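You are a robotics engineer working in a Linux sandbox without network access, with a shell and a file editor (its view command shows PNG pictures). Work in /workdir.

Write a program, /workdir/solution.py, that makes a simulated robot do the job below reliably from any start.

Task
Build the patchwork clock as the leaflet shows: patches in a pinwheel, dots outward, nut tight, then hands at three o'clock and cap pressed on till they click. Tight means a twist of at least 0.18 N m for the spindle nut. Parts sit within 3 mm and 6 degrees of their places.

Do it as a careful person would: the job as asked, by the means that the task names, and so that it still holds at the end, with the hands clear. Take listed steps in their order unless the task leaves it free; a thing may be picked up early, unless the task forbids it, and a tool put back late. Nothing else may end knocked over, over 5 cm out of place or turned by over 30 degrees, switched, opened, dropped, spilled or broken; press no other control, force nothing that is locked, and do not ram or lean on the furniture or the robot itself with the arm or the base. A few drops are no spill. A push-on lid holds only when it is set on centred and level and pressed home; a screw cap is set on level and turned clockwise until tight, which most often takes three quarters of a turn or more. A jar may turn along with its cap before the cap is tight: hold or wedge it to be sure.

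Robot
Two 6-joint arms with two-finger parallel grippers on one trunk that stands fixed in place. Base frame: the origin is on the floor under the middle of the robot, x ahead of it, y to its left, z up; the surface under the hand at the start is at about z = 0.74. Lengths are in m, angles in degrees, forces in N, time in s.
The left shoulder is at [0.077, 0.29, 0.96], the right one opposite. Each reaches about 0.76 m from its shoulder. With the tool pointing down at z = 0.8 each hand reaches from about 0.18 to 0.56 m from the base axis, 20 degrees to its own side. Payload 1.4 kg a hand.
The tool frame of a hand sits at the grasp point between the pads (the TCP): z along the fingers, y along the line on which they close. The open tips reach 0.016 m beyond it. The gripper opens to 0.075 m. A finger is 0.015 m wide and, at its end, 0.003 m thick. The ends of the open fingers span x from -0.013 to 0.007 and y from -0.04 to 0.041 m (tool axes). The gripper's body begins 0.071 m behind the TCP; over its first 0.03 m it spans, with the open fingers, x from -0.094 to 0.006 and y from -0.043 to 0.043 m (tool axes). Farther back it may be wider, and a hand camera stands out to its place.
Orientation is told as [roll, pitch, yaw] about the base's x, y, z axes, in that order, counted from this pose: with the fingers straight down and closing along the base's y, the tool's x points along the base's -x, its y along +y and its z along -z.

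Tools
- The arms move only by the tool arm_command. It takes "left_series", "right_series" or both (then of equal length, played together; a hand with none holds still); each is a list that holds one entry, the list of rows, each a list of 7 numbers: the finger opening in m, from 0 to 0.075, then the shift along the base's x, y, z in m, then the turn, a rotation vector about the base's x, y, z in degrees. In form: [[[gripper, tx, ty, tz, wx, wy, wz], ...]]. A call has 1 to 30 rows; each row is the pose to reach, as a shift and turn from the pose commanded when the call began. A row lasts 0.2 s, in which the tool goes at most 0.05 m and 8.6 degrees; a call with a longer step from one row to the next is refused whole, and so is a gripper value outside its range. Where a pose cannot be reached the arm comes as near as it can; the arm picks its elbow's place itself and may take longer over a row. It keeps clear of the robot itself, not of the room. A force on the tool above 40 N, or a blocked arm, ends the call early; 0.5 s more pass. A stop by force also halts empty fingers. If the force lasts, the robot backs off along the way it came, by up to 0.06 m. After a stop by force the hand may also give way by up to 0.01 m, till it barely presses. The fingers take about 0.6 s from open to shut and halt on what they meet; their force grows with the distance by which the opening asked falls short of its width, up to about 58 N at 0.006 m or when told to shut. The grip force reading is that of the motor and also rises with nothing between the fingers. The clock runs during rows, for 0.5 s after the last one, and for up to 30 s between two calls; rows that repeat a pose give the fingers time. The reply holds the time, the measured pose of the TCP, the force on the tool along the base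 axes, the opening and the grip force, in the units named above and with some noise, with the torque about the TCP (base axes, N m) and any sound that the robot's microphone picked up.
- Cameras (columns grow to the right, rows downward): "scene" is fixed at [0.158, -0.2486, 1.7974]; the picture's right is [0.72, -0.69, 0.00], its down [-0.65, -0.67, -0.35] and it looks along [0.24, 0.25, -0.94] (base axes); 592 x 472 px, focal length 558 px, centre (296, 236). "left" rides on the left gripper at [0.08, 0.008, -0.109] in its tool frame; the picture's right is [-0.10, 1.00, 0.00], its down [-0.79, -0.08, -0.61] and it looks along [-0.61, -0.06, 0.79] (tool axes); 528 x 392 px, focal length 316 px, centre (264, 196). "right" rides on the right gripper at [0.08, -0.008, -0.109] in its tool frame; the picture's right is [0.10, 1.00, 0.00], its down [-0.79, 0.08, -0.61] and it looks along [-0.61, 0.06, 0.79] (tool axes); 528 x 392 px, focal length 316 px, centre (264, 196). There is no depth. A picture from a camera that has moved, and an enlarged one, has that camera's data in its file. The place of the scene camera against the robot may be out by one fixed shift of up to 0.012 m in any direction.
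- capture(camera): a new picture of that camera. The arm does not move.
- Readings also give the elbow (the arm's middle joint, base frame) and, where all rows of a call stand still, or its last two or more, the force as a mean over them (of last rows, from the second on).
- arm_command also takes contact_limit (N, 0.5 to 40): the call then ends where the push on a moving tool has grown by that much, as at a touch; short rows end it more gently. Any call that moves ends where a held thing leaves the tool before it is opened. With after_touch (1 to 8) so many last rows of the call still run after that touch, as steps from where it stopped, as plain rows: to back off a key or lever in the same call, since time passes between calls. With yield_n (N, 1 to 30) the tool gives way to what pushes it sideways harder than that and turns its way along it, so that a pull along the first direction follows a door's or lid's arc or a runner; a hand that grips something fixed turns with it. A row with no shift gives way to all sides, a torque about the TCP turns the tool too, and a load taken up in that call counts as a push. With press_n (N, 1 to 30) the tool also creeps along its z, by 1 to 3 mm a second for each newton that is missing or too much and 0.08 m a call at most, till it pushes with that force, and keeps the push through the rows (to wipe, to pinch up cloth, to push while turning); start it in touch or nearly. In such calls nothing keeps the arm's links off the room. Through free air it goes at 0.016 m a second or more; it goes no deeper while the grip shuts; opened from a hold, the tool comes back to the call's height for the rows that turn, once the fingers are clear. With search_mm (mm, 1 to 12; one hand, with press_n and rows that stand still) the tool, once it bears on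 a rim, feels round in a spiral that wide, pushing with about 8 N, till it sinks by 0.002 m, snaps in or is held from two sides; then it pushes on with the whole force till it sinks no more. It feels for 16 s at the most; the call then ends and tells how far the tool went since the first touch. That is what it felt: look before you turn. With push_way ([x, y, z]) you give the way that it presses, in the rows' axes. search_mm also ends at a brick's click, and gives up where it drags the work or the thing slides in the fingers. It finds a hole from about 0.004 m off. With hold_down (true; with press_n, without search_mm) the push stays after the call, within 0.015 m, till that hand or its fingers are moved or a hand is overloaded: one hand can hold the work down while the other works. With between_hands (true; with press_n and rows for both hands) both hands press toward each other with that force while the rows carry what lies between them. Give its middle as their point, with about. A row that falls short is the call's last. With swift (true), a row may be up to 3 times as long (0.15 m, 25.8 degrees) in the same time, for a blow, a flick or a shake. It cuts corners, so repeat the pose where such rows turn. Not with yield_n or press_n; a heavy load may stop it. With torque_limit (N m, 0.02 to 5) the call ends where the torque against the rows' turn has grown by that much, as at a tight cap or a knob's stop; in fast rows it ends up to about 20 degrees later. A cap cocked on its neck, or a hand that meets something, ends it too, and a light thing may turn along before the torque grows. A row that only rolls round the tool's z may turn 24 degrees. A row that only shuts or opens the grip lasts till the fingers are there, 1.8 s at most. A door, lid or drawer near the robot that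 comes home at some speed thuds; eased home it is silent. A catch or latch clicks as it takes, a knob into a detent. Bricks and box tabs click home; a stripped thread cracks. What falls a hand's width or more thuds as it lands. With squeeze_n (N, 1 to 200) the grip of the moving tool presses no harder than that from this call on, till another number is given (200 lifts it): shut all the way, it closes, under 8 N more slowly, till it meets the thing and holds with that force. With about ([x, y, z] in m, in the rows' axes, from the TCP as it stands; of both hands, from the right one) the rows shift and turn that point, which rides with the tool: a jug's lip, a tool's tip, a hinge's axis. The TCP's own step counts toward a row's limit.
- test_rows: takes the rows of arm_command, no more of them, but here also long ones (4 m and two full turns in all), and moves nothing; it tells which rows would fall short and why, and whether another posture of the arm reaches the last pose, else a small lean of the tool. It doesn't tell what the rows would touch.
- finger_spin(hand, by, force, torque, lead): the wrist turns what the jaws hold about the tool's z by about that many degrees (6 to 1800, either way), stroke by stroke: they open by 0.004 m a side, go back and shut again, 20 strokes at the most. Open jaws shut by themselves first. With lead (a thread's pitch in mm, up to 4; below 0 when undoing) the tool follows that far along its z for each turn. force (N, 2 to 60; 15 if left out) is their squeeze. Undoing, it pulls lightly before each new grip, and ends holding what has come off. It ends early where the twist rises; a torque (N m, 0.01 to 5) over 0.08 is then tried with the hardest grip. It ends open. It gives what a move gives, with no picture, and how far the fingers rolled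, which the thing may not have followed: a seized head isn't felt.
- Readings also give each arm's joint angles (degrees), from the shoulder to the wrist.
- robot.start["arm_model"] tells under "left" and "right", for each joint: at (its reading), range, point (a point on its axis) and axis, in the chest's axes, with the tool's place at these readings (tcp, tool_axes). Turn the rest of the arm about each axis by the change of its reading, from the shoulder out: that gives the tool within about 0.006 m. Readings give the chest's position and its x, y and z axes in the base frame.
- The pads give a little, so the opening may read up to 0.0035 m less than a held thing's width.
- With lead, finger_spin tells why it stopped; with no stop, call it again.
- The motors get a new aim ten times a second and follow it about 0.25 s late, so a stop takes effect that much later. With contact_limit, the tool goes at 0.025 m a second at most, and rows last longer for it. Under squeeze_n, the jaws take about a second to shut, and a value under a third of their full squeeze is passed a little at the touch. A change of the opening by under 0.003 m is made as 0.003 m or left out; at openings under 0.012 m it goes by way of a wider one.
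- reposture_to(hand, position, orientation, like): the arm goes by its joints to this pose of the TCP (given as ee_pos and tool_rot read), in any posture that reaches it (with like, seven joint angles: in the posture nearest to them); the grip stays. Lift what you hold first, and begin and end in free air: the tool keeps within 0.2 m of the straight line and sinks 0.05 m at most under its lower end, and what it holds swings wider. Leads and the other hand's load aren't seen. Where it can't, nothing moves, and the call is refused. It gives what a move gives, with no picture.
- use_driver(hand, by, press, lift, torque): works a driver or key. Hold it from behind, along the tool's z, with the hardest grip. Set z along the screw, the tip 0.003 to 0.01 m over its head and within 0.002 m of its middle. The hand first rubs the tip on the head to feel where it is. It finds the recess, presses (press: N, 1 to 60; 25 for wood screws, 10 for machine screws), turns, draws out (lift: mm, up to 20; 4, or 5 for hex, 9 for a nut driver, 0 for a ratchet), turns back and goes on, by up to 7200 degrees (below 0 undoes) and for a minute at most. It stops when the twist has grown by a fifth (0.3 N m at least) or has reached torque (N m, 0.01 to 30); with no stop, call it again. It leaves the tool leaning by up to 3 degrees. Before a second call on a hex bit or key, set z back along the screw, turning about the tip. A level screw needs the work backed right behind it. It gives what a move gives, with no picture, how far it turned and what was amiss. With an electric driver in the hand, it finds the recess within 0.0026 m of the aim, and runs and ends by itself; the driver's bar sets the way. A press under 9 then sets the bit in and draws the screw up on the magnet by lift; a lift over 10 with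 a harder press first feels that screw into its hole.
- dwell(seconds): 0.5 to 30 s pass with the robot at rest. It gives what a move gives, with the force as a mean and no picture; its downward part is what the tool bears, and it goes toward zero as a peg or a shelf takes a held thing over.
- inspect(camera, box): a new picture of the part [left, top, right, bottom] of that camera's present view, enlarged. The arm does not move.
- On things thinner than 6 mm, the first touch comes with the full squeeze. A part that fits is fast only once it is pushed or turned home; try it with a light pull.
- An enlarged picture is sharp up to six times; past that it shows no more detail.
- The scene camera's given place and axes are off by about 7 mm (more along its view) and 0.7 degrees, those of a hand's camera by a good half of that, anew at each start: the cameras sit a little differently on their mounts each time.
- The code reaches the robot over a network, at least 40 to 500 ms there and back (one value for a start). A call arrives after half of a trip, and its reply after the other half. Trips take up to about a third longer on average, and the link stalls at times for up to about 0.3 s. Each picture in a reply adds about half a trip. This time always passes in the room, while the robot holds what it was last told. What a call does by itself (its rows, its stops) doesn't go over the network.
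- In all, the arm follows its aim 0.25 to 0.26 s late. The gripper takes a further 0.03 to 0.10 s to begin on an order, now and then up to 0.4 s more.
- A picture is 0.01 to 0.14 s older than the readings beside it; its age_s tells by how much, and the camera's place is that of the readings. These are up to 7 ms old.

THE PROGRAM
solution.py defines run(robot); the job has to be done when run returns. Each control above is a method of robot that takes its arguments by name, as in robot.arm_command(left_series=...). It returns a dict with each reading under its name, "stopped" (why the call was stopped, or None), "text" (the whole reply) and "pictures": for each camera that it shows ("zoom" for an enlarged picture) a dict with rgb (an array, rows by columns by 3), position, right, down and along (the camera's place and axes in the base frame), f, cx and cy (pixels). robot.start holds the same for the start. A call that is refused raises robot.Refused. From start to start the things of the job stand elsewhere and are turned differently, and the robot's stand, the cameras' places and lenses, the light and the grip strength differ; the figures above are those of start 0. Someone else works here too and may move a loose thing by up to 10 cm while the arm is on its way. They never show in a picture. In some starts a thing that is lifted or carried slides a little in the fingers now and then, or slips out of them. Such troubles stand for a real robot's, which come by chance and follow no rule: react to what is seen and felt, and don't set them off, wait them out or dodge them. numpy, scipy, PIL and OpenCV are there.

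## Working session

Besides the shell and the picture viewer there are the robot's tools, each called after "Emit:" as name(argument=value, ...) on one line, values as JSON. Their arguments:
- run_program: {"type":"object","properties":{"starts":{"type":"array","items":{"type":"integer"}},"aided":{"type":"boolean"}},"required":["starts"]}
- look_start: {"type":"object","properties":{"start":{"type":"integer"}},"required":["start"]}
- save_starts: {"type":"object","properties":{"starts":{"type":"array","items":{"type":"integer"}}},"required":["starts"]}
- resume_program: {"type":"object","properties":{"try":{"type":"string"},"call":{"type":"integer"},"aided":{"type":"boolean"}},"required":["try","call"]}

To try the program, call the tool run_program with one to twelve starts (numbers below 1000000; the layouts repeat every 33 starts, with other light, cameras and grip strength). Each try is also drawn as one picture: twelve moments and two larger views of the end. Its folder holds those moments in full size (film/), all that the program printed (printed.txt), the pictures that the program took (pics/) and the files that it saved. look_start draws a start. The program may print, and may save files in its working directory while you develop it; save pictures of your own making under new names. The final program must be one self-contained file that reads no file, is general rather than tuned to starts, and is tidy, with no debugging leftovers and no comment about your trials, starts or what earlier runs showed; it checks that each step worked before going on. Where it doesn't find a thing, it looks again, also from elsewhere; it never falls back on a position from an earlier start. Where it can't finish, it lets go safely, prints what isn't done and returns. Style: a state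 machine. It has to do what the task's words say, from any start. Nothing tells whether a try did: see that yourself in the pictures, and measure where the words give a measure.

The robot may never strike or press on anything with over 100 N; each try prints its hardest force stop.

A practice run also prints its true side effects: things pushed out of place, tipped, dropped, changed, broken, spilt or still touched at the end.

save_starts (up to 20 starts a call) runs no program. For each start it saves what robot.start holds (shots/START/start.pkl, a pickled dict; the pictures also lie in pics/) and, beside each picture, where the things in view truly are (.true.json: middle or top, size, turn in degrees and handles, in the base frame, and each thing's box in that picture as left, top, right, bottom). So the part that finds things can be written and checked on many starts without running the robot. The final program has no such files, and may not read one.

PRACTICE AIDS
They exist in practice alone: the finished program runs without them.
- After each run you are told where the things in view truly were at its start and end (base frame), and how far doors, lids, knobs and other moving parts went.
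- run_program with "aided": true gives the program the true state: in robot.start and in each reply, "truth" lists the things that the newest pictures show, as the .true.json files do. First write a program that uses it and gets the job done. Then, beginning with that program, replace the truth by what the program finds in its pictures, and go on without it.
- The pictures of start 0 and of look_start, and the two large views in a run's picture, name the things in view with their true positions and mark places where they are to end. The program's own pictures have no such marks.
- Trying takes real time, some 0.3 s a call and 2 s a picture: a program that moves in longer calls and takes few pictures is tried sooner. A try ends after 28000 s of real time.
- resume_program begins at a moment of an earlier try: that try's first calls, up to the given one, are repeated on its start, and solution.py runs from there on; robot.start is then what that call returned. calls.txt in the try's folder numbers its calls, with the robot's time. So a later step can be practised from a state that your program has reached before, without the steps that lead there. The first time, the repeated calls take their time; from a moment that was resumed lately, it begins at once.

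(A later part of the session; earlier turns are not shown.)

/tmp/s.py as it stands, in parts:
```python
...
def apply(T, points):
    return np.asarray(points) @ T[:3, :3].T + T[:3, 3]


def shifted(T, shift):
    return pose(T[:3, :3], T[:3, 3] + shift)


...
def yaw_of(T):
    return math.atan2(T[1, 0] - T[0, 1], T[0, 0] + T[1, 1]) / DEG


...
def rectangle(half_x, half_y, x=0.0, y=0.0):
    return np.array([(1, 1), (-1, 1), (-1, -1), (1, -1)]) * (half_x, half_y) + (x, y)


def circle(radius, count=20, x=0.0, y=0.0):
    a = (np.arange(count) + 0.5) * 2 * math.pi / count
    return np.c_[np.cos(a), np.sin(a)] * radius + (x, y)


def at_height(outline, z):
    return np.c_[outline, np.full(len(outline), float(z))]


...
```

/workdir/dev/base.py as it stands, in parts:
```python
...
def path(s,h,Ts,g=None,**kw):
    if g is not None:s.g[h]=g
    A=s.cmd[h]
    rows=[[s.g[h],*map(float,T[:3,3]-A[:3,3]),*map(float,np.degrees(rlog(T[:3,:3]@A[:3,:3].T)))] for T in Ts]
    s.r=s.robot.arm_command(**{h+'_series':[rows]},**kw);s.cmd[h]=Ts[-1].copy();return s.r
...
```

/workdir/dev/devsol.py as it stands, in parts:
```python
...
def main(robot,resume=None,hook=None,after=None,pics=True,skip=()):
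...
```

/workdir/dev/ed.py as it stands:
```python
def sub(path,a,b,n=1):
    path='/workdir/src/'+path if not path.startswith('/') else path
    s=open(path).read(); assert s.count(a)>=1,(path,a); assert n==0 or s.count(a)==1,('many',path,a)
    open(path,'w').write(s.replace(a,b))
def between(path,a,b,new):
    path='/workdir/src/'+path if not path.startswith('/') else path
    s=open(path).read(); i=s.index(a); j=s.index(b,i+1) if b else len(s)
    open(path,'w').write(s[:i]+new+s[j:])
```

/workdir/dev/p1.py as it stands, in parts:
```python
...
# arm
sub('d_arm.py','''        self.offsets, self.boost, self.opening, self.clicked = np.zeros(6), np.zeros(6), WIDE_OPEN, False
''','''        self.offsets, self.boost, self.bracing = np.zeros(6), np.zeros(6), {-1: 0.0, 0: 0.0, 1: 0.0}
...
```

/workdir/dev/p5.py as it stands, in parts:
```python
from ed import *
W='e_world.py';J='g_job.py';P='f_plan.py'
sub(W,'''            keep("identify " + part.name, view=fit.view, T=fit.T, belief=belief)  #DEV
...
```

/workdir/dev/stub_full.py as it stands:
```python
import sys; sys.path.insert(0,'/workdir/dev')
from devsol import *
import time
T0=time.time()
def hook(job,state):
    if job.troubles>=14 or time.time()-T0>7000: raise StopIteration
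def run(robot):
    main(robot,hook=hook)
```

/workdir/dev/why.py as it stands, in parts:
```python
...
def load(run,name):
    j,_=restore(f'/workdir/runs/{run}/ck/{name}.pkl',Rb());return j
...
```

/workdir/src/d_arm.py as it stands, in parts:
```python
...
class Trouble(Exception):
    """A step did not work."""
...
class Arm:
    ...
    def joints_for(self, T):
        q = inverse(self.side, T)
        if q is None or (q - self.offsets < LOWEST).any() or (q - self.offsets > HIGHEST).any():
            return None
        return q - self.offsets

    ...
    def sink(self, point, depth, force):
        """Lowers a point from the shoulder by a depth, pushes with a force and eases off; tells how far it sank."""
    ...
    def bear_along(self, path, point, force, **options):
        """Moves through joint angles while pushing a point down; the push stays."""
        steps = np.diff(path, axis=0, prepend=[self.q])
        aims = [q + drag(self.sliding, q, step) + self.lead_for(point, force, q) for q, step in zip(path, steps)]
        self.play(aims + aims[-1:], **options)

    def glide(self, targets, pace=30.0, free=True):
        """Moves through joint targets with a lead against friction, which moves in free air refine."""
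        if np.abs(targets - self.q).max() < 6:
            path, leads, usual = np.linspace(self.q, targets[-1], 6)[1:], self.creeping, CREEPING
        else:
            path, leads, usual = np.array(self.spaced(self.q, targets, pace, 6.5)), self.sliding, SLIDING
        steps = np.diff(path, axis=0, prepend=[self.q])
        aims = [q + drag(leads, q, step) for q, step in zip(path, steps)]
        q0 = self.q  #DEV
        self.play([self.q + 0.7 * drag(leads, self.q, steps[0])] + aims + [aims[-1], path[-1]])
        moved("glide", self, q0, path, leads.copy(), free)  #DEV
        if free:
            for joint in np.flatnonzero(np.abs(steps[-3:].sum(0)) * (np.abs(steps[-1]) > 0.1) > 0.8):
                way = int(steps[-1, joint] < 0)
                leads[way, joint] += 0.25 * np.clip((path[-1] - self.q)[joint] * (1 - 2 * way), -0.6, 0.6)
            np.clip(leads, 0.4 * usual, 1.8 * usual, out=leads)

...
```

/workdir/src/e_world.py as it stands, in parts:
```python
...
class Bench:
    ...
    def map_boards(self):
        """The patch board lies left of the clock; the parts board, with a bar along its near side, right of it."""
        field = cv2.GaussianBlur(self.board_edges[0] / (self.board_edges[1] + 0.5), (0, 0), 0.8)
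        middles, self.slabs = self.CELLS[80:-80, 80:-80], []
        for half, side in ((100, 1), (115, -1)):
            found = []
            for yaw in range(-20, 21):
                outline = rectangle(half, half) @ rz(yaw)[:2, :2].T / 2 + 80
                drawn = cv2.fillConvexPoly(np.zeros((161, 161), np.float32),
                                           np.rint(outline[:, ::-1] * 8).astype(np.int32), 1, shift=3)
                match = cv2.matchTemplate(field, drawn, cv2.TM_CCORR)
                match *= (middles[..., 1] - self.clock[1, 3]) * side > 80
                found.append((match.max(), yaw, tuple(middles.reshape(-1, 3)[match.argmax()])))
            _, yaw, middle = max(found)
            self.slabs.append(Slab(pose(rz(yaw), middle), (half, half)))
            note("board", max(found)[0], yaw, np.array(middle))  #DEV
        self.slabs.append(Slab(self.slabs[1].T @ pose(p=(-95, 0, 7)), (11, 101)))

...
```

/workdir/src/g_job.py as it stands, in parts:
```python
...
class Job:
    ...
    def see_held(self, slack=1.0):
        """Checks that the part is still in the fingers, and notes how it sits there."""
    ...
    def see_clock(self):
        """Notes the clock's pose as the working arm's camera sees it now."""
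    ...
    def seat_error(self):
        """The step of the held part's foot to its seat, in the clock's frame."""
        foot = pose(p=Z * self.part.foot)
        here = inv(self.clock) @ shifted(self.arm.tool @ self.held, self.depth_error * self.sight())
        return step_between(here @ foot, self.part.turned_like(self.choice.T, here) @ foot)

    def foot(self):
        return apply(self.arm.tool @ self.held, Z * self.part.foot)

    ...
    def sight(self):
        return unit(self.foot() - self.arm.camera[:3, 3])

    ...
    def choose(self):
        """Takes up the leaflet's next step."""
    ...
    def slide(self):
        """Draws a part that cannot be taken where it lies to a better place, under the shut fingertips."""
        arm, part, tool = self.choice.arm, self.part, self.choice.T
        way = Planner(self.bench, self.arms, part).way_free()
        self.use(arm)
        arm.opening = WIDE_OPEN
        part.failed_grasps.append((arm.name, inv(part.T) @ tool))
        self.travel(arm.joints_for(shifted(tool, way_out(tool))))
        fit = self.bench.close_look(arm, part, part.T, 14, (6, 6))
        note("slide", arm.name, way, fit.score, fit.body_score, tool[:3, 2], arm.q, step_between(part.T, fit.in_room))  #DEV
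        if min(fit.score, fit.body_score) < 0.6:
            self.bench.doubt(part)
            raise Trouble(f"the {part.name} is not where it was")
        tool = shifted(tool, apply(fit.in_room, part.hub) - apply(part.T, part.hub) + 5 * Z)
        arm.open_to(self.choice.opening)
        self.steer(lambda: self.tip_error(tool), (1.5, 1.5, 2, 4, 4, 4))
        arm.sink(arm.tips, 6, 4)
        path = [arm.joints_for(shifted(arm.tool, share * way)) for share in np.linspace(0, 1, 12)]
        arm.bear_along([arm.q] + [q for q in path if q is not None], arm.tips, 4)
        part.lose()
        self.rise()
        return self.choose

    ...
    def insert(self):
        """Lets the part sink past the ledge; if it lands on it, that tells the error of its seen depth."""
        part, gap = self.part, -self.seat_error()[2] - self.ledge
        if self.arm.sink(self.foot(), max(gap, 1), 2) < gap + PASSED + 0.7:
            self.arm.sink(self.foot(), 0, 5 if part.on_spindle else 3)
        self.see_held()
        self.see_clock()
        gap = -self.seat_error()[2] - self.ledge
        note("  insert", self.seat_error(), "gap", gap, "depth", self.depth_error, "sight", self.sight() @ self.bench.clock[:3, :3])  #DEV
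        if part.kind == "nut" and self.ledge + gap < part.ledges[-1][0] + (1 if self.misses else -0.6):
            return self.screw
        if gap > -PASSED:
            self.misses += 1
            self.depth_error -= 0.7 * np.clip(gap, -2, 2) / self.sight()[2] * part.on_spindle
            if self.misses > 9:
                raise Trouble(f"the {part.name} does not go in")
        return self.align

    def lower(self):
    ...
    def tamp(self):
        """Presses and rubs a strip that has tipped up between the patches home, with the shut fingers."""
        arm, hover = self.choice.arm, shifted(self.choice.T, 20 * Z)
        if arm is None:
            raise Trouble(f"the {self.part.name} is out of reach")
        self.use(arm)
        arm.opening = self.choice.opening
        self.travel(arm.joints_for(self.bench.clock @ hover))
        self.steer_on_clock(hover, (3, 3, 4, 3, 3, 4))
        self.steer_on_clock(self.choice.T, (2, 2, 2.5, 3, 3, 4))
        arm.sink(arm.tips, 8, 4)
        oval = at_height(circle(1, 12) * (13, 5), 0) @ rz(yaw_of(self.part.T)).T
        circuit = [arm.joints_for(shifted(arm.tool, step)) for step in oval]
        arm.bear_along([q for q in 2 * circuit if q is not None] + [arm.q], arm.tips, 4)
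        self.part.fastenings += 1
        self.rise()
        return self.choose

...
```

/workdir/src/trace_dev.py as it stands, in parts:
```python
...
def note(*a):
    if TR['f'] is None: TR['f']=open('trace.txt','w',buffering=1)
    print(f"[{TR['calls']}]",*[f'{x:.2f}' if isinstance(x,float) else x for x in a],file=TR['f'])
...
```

View /workdir/dev/m1.png

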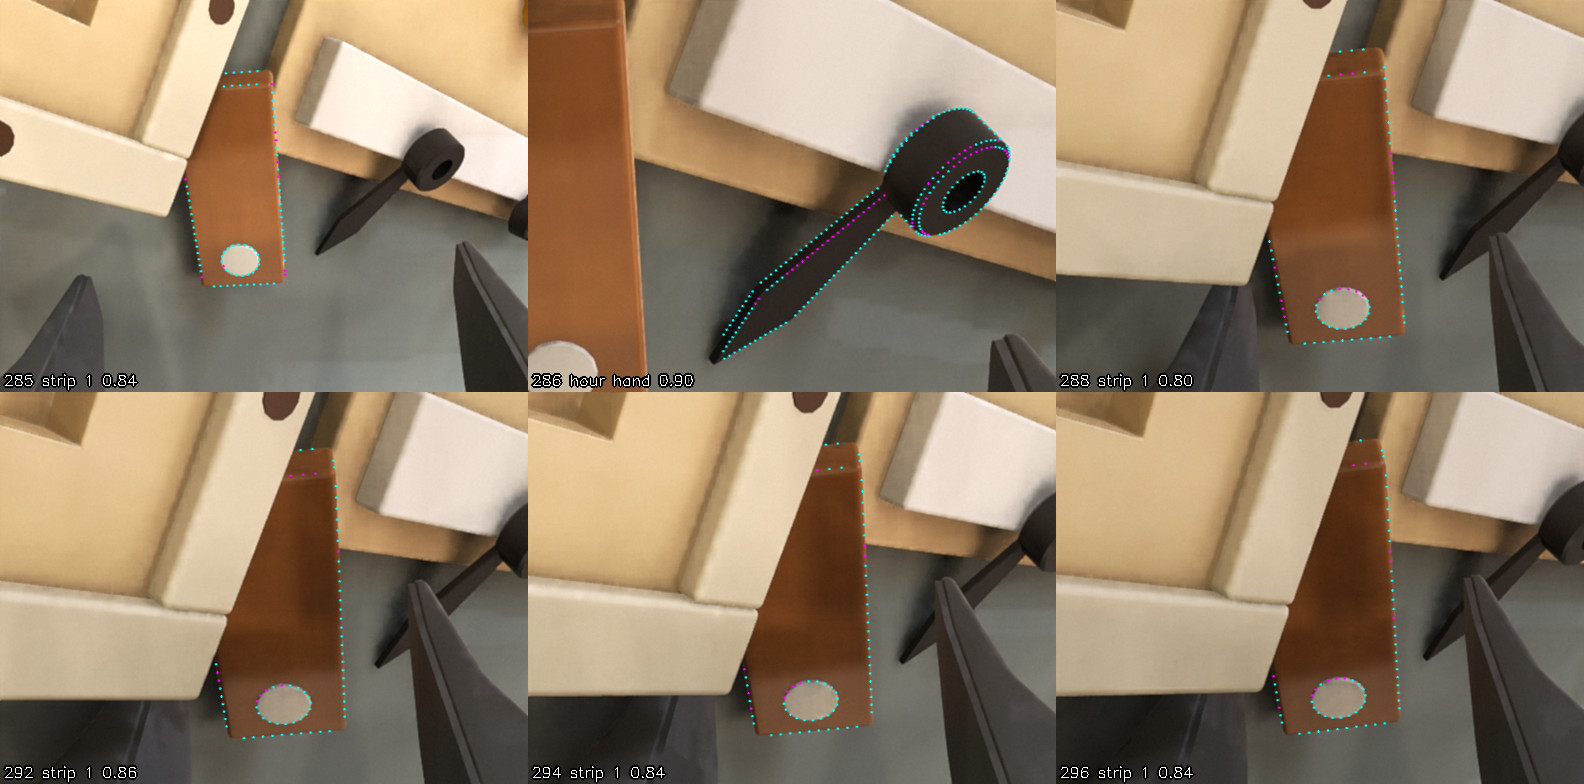

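```bash
cd /workdir/dev && for d in ../runs/056_*; do echo -n "${d##*start} "; grep "\] board" $d/trace.txt | cut -d' ' -f3- | tr '\n' '|'; echo; done; python3 - <<'E'
from why import *
import os
ims=[]
for r in ('056_start206','056_start215','056_start218'):
    f=sorted(glob.glob(f'/workdir/runs/{r}/ck/*choose.pkl'))[0]
    j=load(r,os.path.basename(f)[:-4]);b=j.bench
    field = cv2.GaussianBlur(b.board_edges[0] / (b.board_edges[1] + 0.5), (0, 0), 0.8)
    im=np.clip(128+field*400,0,255).astype(np.uint8);im=cv2.cvtColor(im,cv2.COLOR_GRAY2BGR)
    im[b.board_edges[1]==0]=(90,40,40)
    for s in b.slabs:
        pts=apply(s.T,at_height(rectangle(*s.half),0))
        for p in pts: cv2.circle(im,(int((p[1]+550)/2),int((p[0]-150)/2)),2,(0,0,255),-1)
    ims.append(cv2.resize(im,None,fx=1.5,fy=1.5))
cv2.imwrite('/workdir/dev/m1.png',np.vstack(ims))
E
```

```text
206 208.03534 -1 [470. 366. 746.]|278.68018 5 [472.  42. 746.]|
210 196.36118 -4 [440. 272. 746.]|286.50745 1 [ 472. -176.  746.]|
211 204.36414 3 [466. 276. 746.]|294.41437 6 [ 498. -182.  746.]|
212 192.55884 -3 [472. 252. 746.]|314.22742 -4 [ 478. -216.  746.]|
213 200.97992 0 [506. 218. 746.]|281.27716 -3 [ 516. -224.  746.]|
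214 164.94122 0 [490. 220. 746.]|297.9699 0 [ 518. -238.  746.]|
215 196.11029 -2 [480. 306. 746.]|298.64368 3 [ 488. -140.  746.]|
216 262.76514 2 [448. 314. 746.]|248.03587 -2 [ 478. -132.  746.]|
217 159.07074 0 [446. 228. 746.]|255.38123 2 [ 478. -224.  746.]|
218 172.20657 1 [458. 162. 746.]|232.82858 -4 [ 470. -286.  746.]|
219 183.53711 0 [462. 266. 746.]|285.36914 -1 [ 474. -186.  746.]|
220 173.25233 0 [464. 276. 746.]|279.5868 2 [ 490. -172.  746.]|
```

View /workdir/dev/m1.png

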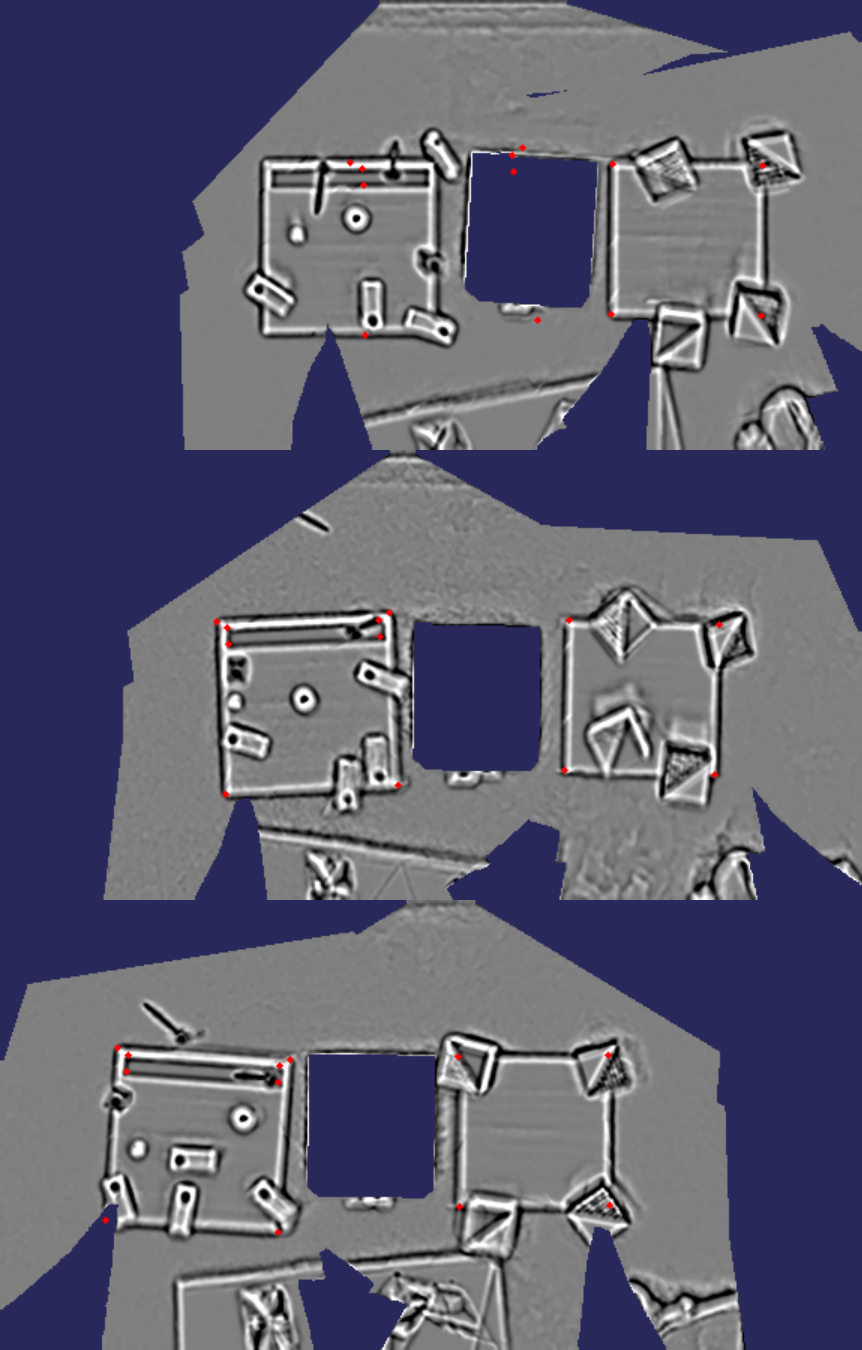

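```bash
cd /workdir/dev && python3 - <<'E'
from ed import *
sub('e_world.py','''        field = cv2.GaussianBlur(self.board_edges[0] / (self.board_edges[1] + 0.5), (0, 0), 0.8)
        middles, self.slabs = self.CELLS[80:-80, 80:-80], []
''','''        edges, looks = self.board_edges
        field = cv2.GaussianBlur(edges / (cv2.dilate(looks, np.ones((5, 5))) + 0.5), (0, 0), 0.8)
        middles, self.slabs = self.CELLS[80:-80, 80:-80], []
        from_clock = middles - self.clock[:3, 3]
''')
sub('e_world.py','''                match *= (middles[..., 1] - self.clock[1, 3]) * side > 80
''','''                match *= (from_clock[..., 1] * side > 80) & (np.abs(from_clock).max(2) > half + 55)
''')
E
python3 - <<'E'
from why import *
import os
for d in sorted(glob.glob('/workdir/runs/0[3-5]*')):
    F=[f for f in sorted(glob.glob(d+'/ck/*choose.pkl')) if int(os.path.basename(f)[:4])<260]
    if not F: continue
    r=os.path.basename(d)
    try: j=load(r,os.path.basename(F[0])[:-4])
    except Exception as e: continue
    b=j.bench;old=[(s.T[0,3],s.T[1,3],round(yaw_of(s.T))) for s in b.slabs[:2]]
    try: b.map_boards()
    except Exception as e: print(r,'ERR',e);continue
    new=[(s.T[0,3],s.T[1,3],round(yaw_of(s.T))) for s in b.slabs[:2]]
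    dd=np.abs(np.array(old)-new).max()
    print(r[:3]+r[9:],int(dd), np.array(new).ravel() if dd>4 else '',end='; ')
E
echo; dev=/workdir/dev; $dev/tr 056_start213 1355 1382 '' 200 | grep -v STATE | tail -24
```

```text
045150 2 ; 045151 0 ; 045152 0 ; 045153 0 ; 045154 0 ; 045155 2 ; 051156 0 ; 051157 0 ; 051158 0 ; 051159 140 [ 516.  260.   -1.  524. -192.    0.]; 051160 1 ; 051161 0 ; 056206 128 [470. 366.  -1. 478. -86.   0.]; 056210 2 ; 056211 0 ; 056212 0 ; 056213 0 ; 056214 0 ; 056215 0 ; 056216 0 ; 056217 0 ; 056218 0 ; 056219 2 ; 056220 0 ; 
[1362] steer [-0.91 0.6 -2.49 -0.15 0.01 0.33]
[1364] steer [3.78 -2.73 2.56 -0.92 -1.18 0.32]
[1366] steer [1.03 -0.76 -2.67 -0.33 -0.3 0.32]
[1368] steer [0.02 -0.02 -1.94 -0.19 -0.04 0.34]
[1369] finger gap 5.71
[1370] KEY stopped in row 3 (left hand) the torque grew by the amount asked; the commanded pose is now the measured one
[1370] TEXT stopped in row 3 (left hand): the torque grew by the amount asked; the commanded pose is now the measured one
[1371] stroke stopped 13 [-35.27 63.41 44.71 70.4 13.41 95.19] [-0.03 -0.01 0.03]
[1372] tighten 94.80 0.49 lag [0.01 1.98 1.77 -1.51 0.92 -3.14] [4.2 -5.1 8.9] w 24.00 gap 3.81
[1373] tighten 93.50 0.58 lag [0.41 5.63 -0.42 -1.54 -0.87 -3.9] [-8. 3.2 11.3] w 24.00 gap 1.96
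[1374] KEY stops so far 1, the hardest at 40 N
[1374] KEY stopped in row 2 (left hand) the force on the tool passed its limit at 40 N (the readings are from after the stop); the commanded
[1374] TEXT stops so far: 1, the hardest at 40 N
[1374] TEXT stopped in row 2 (left hand): the force on the tool passed its limit at 40 N (the readings are from after the stop); the commanded pose is now the measured one
[1375] TEXT stops so far: 1, the hardest at 40 N
[1375] TROUBLE the left arm was stopped: stopped in row 2 (left hand): the force on the tool passed its limit at 40 N (the readings are from after the stop); the commanded pose is now the measured one
[1376] TEXT stops so far: 1, the hardest at 40 N
[1377] TEXT stops so far: 1, the hardest at 40 N
[1378] TEXT stops so far: 1, the hardest at 40 N
[1379] TEXT stops so far: 1, the hardest at 40 N
[1381] RESULT nut True 0.72 0.85 [-0.1 0.23 0.13 -0.25 0.79 -0.]
[1381] PART hour hand 1
[1381] plan right 1.53 open 33.68 [1.81 0. 18.54] q [22.96 38.16 101.56 29.49 17.2 60.57] pitch 18.00
[1382] TEXT stops so far: 1, the hardest at 40 N
```

```bash
cd /workdir && dev/tr 056_start217 750 992 'PART|TROUBLE|\] plan |seating|staging|righting|approach [0-9]|insert \[|RESULT|lower \[' 190 | head -40; echo; dev/tr 056_start211 688 927 'PART|TROUBLE|\] plan |seating|staging|righting|approach [0-9]|insert \[|RESULT|lower \[' 190 | head -40
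```

```text
[750] RESULT teal patch True 0.88 0.88 [0.12 -0.13 0.34 -0.21 0.02 -0.03]
[750] PART yellow patch 1
[750] plan left 1.06 open 72.10 [0. -1.81 26.54] q [-8.55 58.75 61.1 37.67 -13.19 -36.66] pitch 18.00
[755] approach 0.94 [0. 0. -0. -0. -0. -0.18] [14.24 -5.42 -3.25 -0.43 -0.1 0.] 0.00
[766] seating left 0.79 open 72.33 [-40.5 -40.5 0.]
[801] insert [0.32 -0.35 -4.78 -0.13 -0.32 -0.02] gap -3.62 depth 0.00 sight [-0.06 -0.71 -0.7]
[807] insert [0.35 -0.29 -4.65 -0.18 -0.3 -0.03] gap -1.35 depth 0.00 sight [-0.06 -0.71 -0.7]
[813] insert [0.36 -0.25 -4.56 -0.2 -0.31 -0.03] gap -1.44 depth 0.00 sight [-0.06 -0.71 -0.7]
[819] insert [0.3 -0.19 -4.52 -0.19 -0.35 -0.02] gap -1.48 depth 0.00 sight [-0.06 -0.71 -0.7]
[831] insert [0.35 -0.68 -5.15 -0.36 -0.28 -0.04] gap -0.85 depth 0.00 sight [-0.06 -0.71 -0.7]
[849] insert [0.97 -0.27 -5.28 -0.22 -0.25 -0.02] gap -0.72 depth 0.00 sight [-0.06 -0.71 -0.7]
[876] insert [0.44 -0.12 -4.7 -0.22 -0.14 -0.03] gap -1.30 depth 0.00 sight [-0.06 -0.71 -0.7]
[894] insert [0.42 -0.37 -4.73 -0.34 -0.17 -0.04] gap -1.27 depth 0.00 sight [-0.06 -0.71 -0.7]
[905] insert [1.84 0.38 -5.68 -0.05 -0.37 0.06] gap -2.72 depth 0.00 sight [-0.07 -0.71 -0.7]
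[922] insert [0.74 0.19 -4.97 -0.18 -0.14 0.02] gap -1.03 depth 0.00 sight [-0.06 -0.71 -0.7]
[929] insert [-0.84 -0.83 -5.33 -0.54 0.14 -0.1] gap -3.07 depth 0.00 sight [-0.05 -0.71 -0.7]
[935] insert [-0.78 -0.77 -5.24 -0.55 0.13 -0.11] gap -0.76 depth 0.00 sight [-0.05 -0.71 -0.7]
[950] insert [1.03 -0.52 -5.41 -0.39 -0.19 -0.03] gap -0.59 depth 0.00 sight [-0.06 -0.71 -0.7]
[950] TROUBLE the yellow patch does not go in
[952] seating left 0.88 open 72.28 [-40.5 -40.5 0.]
[969] insert [0.32 0.44 -5.26 -1. -0.42 -0.15] gap -3.14 depth 0.00 sight [-0.06 -0.7 -0.71]
[976] insert [0.34 -0.21 -1.72 -1.3 -0.44 -0.15] gap -4.28 depth 0.00 sight [-0.06 -0.7 -0.71]
[976] lower [0.34 -0.21 -1.72 -1.3 -0.44 -0.15]
[981] lower [0.32 -0.17 -0.93 -1.29 -0.45 -0.17]
[986] lower [0.3 -0.15 -0.94 -1.25 -0.46 -0.15]
[992] RESULT yellow patch True 0.86 0.86 [-0.12 0.44 -0.36 0.39 -0.44 0.2]
[992] PART blue patch 1
[992] plan left 0.31 open 72.10 [0. 1.03 26.31] q [-3.52 41.97 91.47 26.31 -1.18 4.7] pitch 12.00

[688] RESULT teal patch True 0.93 0.86 [0.29 0.22 0.55 -0.11 -0.29 0.11]
[688] PART yellow patch 1
[688] plan left 0.34 open 72.10 [0. -1.03 26.31] q [-5.63 56.22 67.22 45.7 -1.47 -0.86] pitch 12.00
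[691] approach 0.92 [0. 0. 0. 0. -0. 0.11] [1.28 -0.79 -0.39 0.3 -0.63 -0.] 0.00
[702] seating left 0.19 open 72.29 [-40.5 -40.5 0.]
[722] insert [0.57 -0.93 -5.57 -0.7 -0.14 0.23] gap -2.83 depth 0.00 sight [-0.08 -0.64 -0.77]
[737] insert [0.67 -0.43 -5.07 -0.81 -0.36 0.42] gap -3.33 depth 0.00 sight [-0.08 -0.64 -0.76]
[752] insert [0.29 0.32 -4.47 -0.66 -0.32 0.43] gap -1.53 depth 0.00 sight [-0.08 -0.64 -0.76]
[759] insert [0.59 -0.78 -4.94 -0.92 -0.27 0.4] gap -3.46 depth 0.00 sight [-0.08 -0.64 -0.77]
[782] insert [1.97 -1.25 -6.44 -0.62 -0.34 0.35] gap -1.96 depth 0.00 sight [-0.08 -0.64 -0.76]
[797] insert [0.6 -0.14 -5.03 -0.44 -0.3 0.42] gap -0.97 depth 0.00 sight [-0.08 -0.64 -0.76]
[803] insert [0.33 0.12 -4.5 -0.55 -0.15 0.43] gap -1.50 depth 0.00 sight [-0.07 -0.64 -0.76]
[826] insert [0.79 -1.45 -5.83 -0.91 -0.21 0.44] gap -2.57 depth 0.00 sight [-0.07 -0.64 -0.77]
[841] insert [0.65 -1.64 -6.27 -0.82 -0.01 0.25] gap -2.13 depth 0.00 sight [-0.07 -0.64 -0.77]
[852] insert [0.48 -0.68 -5.73 -0.59 -0.11 0.46] gap -2.67 depth 0.00 sight [-0.07 -0.64 -0.76]
[864] insert [0.36 -1.02 -5.3 -0.81 -0.01 0.45] gap -3.10 depth 0.00 sight [-0.07 -0.64 -0.76]
[876] insert [-0.2 -0.75 -5.02 -0.72 0.21 0.35] gap -0.98 depth 0.00 sight [-0.07 -0.64 -0.76]
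[894] insert [1.25 -0.3 -5.94 -0.49 -0.16 0.55] gap -2.46 depth 0.00 sight [-0.08 -0.64 -0.76]
[910] insert [0.81 -0.39 -5.52 -0.51 -0.16 0.51] gap -2.88 depth 0.00 sight [-0.07 -0.64 -0.76]
[916] insert [0.09 -0.31 -1.84 -0.53 0.03 0.35] gap -4.16 depth 0.00 sight [-0.07 -0.64 -0.76]
[916] lower [0.09 -0.31 -1.84 -0.53 0.03 0.35]
[921] lower [0.11 -0.3 -0.59 -0.58 -0.1 0.41]
[927] RESULT yellow patch True 0.82 0.86 [-0.14 -0.04 0.37 -0.45 -0.13 -0.4]
[927] PART blue patch 1
[927] plan left 3.64 open 72.10 [3.4 0. 26.43] q [6.96 65.66 49.5 51.35 -2.08 -4.88] pitch 30.00
```

```bash
cd /workdir/dev && python3 - <<'E'
from ed import *
sub('d_arm.py','''    def glide(self, targets, pace=30.0, free=True):
''','''    def rub(self, shifts, point, force):
        """Takes the tool through some shifts from where it stands, while pushing a point down; the push stays."""
        path = [self.joints_for(shifted(self.tool, shift)) for shift in shifts]
        self.bear_along([q for q in path if q is not None] or [self.q], point, force)

    def glide(self, targets, pace=30.0, free=True):
''')
sub('g_job.py','''        path = [arm.joints_for(shifted(arm.tool, share * way)) for share in np.linspace(0, 1, 12)]
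        arm.bear_along([arm.q] + [q for q in path if q is not None], arm.tips, 4)
''','''        arm.rub(np.linspace(0, way, 13), arm.tips, 4)
''')
sub('g_job.py','''        circuit = [arm.joints_for(shifted(arm.tool, step)) for step in oval]
        arm.bear_along([q for q in 2 * circuit if q is not None] + [arm.q], arm.tips, 4)
''','''        arm.rub([*oval, *oval, 0 * Z], arm.tips, 4)
''')
sub('g_job.py','''        if gap > -PASSED:
            self.misses += 1
            self.depth_error -= 0.7 * np.clip(gap, -2, 2) / self.sight()[2] * part.on_spindle
            if self.misses > 9:
                raise Trouble(f"the {part.name} does not go in")
        return self.align
''','''        on_bevel = not part.on_spindle and -PASSED < self.ledge + gap - part.ledges[-1][0] < 0.3
        if gap > -PASSED or on_bevel:
            self.misses += 1
            self.depth_error -= 0.7 * np.clip(gap, -2, 2) / self.sight()[2] * part.on_spindle
            if self.misses > 9:
                raise Trouble(f"the {part.name} does not go in")
        return self.wiggle if on_bevel else self.align

    def wiggle(self):
        """Works in a tenon that has caught on the edge of its pocket."""
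        way = self.clock[:3, :2] @ self.seat_error()[:2]
        self.arm.rub([way, *way + at_height(circle(0.7, 8), 0), way], self.foot(), 3)
        self.arm.sink(self.foot(), 0, 3)
        self.see_held()
        self.see_clock()
        note("  wiggle", way, self.seat_error())  #DEV
        return self.align
''')
E
cd ..; ls runs/056_start217/ck | awk -F_ '$1>=790 && $1<=810'; ls runs/056_start211/ck | awk -F_ '$1>=710 && $1<=740'; cat dev/rs
```

```text
0797_insert.pkl
0801_align.pkl
0801_insert.pkl
0807_align.pkl
0807_insert.pkl
0716_insert.pkl
0722_align.pkl
0733_insert.pkl
0737_align.pkl
#!/bin/bash
# rs RUN CKNAME [maxcalls]
sed "s#@CK@#$1/ck/$2#; s#@N@#${3:-350}#" /workdir/dev/stub_res.py > /workdir/solution.py
```

```bash
cd /workdir && cat > solution.py <<'E'
import sys; sys.path.insert(0,'/workdir/dev')
from devsol import *
import os
def run(robot):
    S={}
    def hook(job,state):
        S.setdefault('p',job.part);S.setdefault('c',TR['calls'])
        if S['p'].seat is not None or TR['calls']>S['c']+200: raise StopIteration
    x=[t for t in robot.start['truth'] if t['name']=='clock board'][0]['centre'][1]
    main(robot,resume='/workdir/runs/056_start217/ck/0797_insert.pkl' if x<0.02 else '/workdir/runs/056_start211/ck/0716_insert.pkl',hook=hook)
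E
```

```text
(no output)
```

Emit:
resume_program(try="056_start217", call=797, aided=true)

```text
start 217: the program ran to its end; ended at 1106 s after 16 calls; force stops 0; side effects: none; picture: runs/057_start217/film.png
truly, at the start (base frame, m): clock board middle [0.46, -0.01, 0.782], turned -91.0 degrees; clock patch middle [0.433, 0.128, 0.758], turned 99.0 degrees; clock patch middle [0.356, 0.259, 0.756], turned -102.0 degrees; clock patch middle [0.598, 0.207, 0.752], turned 132.0 degrees; clock patch middle [0.515, 0.265, 0.758], turned 0.0 degrees; hour strip middle [0.585, -0.154, 0.753], turned 110.0 degrees; hour strip middle [0.55, -0.202, 0.753], turned -90.0 degrees; hour strip middle [0.56, -0.26, 0.753], turned -87.0 degrees; hour strip middle [0.421, -0.334, 0.753], turned 166.0 degrees; centre square middle [0.49, -0.337, 0.755], turned -90.0 degrees; spindle nut middle [0.492, -0.263, 0.75], turned -29.0 degrees; hour hand middle [0.437, -0.188, 0.75], turned -41.0 degrees; minute hand middle [0.365, -0.278, 0.755], turned -86.0 degrees; spindle cap middle [0.46, -0.3, 0.752], turned 180.0 degrees; patch board middle [0.465, 0.215, 0.743], turned -90.0 degrees; clock parts board middle [0.48, -0.23, 0.746], turned -90.0 degrees
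truly, at the end (base frame, m): clock board middle [0.459, -0.01, 0.782], turned -91.0 degrees; clock patch middle [0.488, 0.03, 0.776], turned -91.0 degrees; clock patch middle [0.487, -0.052, 0.776], turned 179.0 degrees; clock patch middle [0.406, -0.05, 0.776], turned 89.0 degrees; clock patch middle [0.515, 0.265, 0.758], turned 0.0 degrees; hour strip middle [0.446, -0.051, 0.771], turned 179.0 degrees; hour strip middle [0.447, 0.03, 0.771], turned -1.0 degrees; hour strip middle [0.488, -0.011, 0.771], turned -91.0 degrees; hour strip middle [0.406, -0.01, 0.771], turned 89.0 degrees; centre square middle [0.447, -0.01, 0.779], turned -1.0 degrees; spindle nut middle [0.492, -0.263, 0.75], turned -29.0 degrees; hour hand middle [0.437, -0.188, 0.75], turned -41.0 degrees; minute hand middle [0.365, -0.278, 0.755], turned -86.0 degrees; spindle cap middle [0.46, -0.3, 0.752], turned 180.0 degrees; clock parts board middle [0.48, -0.23, 0.746], turned -90.0 degrees; patch board middle [0.465, 0.215, 0.743], turned -90.0 degrees
```

Emit:
resume_program(try="056_start211", call=716, aided=true)

```text
start 211: the program ran to its end; ended at 1101 s after 21 calls; force stops 0; side effects: none; picture: runs/058_start211/film.png
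truly, at the start (base frame, m): clock board middle [0.441, 0.057, 0.782], turned -88.0 degrees; clock patch middle [0.416, 0.195, 0.758], turned 171.0 degrees; clock patch middle [0.384, 0.371, 0.757], turned 23.0 degrees; clock patch middle [0.538, 0.247, 0.758], turned 175.0 degrees; clock patch middle [0.577, 0.358, 0.755], turned 94.0 degrees; hour strip middle [0.548, -0.102, 0.753], turned -86.0 degrees; hour strip middle [0.545, -0.165, 0.753], turned -61.0 degrees; hour strip middle [0.556, -0.214, 0.753], turned -86.0 degrees; hour strip middle [0.56, -0.27, 0.753], turned -86.0 degrees; centre square middle [0.47, -0.093, 0.755], turned 126.0 degrees; spindle nut middle [0.48, -0.182, 0.75], turned 46.0 degrees; hour hand middle [0.358, -0.111, 0.75], turned -121.0 degrees; minute hand middle [0.401, -0.231, 0.758], turned 103.0 degrees; spindle cap middle [0.492, -0.28, 0.752], turned -119.0 degrees; clock parts board middle [0.484, -0.191, 0.746], turned -86.0 degrees; patch board middle [0.465, 0.265, 0.743], turned -90.0 degrees
truly, at the end (base frame, m): clock board middle [0.439, 0.056, 0.782], turned -88.0 degrees; clock patch middle [0.466, 0.098, 0.776], turned -88.0 degrees; clock patch middle [0.47, 0.017, 0.776], turned -178.0 degrees; clock patch middle [0.388, 0.014, 0.776], turned 92.0 degrees; clock patch middle [0.577, 0.358, 0.755], turned 94.0 degrees; hour strip middle [0.468, 0.057, 0.771], turned -87.0 degrees; hour strip middle [0.426, 0.096, 0.771], turned 2.0 degrees; hour strip middle [0.387, 0.054, 0.771], turned 92.0 degrees; hour strip middle [0.429, 0.015, 0.771], turned -177.0 degrees; centre square middle [0.428, 0.056, 0.779], turned 93.0 degrees; spindle nut middle [0.48, -0.182, 0.75], turned 46.0 degrees; hour hand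 middle [0.358, -0.111, 0.75], turned -121.0 degrees; minute hand middle [0.401, -0.231, 0.758], turned 103.0 degrees; spindle cap middle [0.492, -0.28, 0.752], turned -119.0 degrees; clock parts board middle [0.484, -0.191, 0.746], turned -86.0 degrees; patch board middle [0.465, 0.265, 0.743], turned -90.0 degrees
```

```bash
cd /workdir && for r in 057_start217 058_start211; do dev/tr $r 0 5000 'PART|TROUBLE|wiggle \[|insert \[|RESULT|lower \[' 190 | head -20; done
```

```text
[801] insert [0.34 -0.37 -4.78 -0.14 -0.34 0.] gap -3.62 depth 0.00 sight [-0.06 -0.71 -0.7]
[806] wiggle [0.34 -0.37 0.] [0.32 -0.18 -0.56 -0.32 -0.53 -0.]
[806] lower [0.32 -0.18 -0.56 -0.32 -0.53 -0.]
[812] RESULT yellow patch True 0.89 0.86 [-0.26 0.65 -0.01 0.3 -0.28 0.09]
[720] insert [0.7 -0.73 -5.87 -0.88 -0.4 0.41] gap -2.53 depth 0.00 sight [-0.08 -0.64 -0.76]
[725] wiggle [0.75 -0.68 0.01] [0.06 -0.26 -1.02 -0.83 -0.15 0.15]
[725] lower [0.06 -0.26 -1.02 -0.83 -0.15 0.15]
[730] lower [0.16 -0.17 -0.79 -0.92 -0.36 0.29]
[736] RESULT yellow patch True 0.87 0.87 [-0.16 -0.21 0.41 -0.42 -0.14 -0.32]
```

```bash
cd /workdir && cp dev/stub_full.py solution.py && tar czf src_ctx12c.tgz src dev/*.py dev/rs dev/tr
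```

```text
(no output)
```

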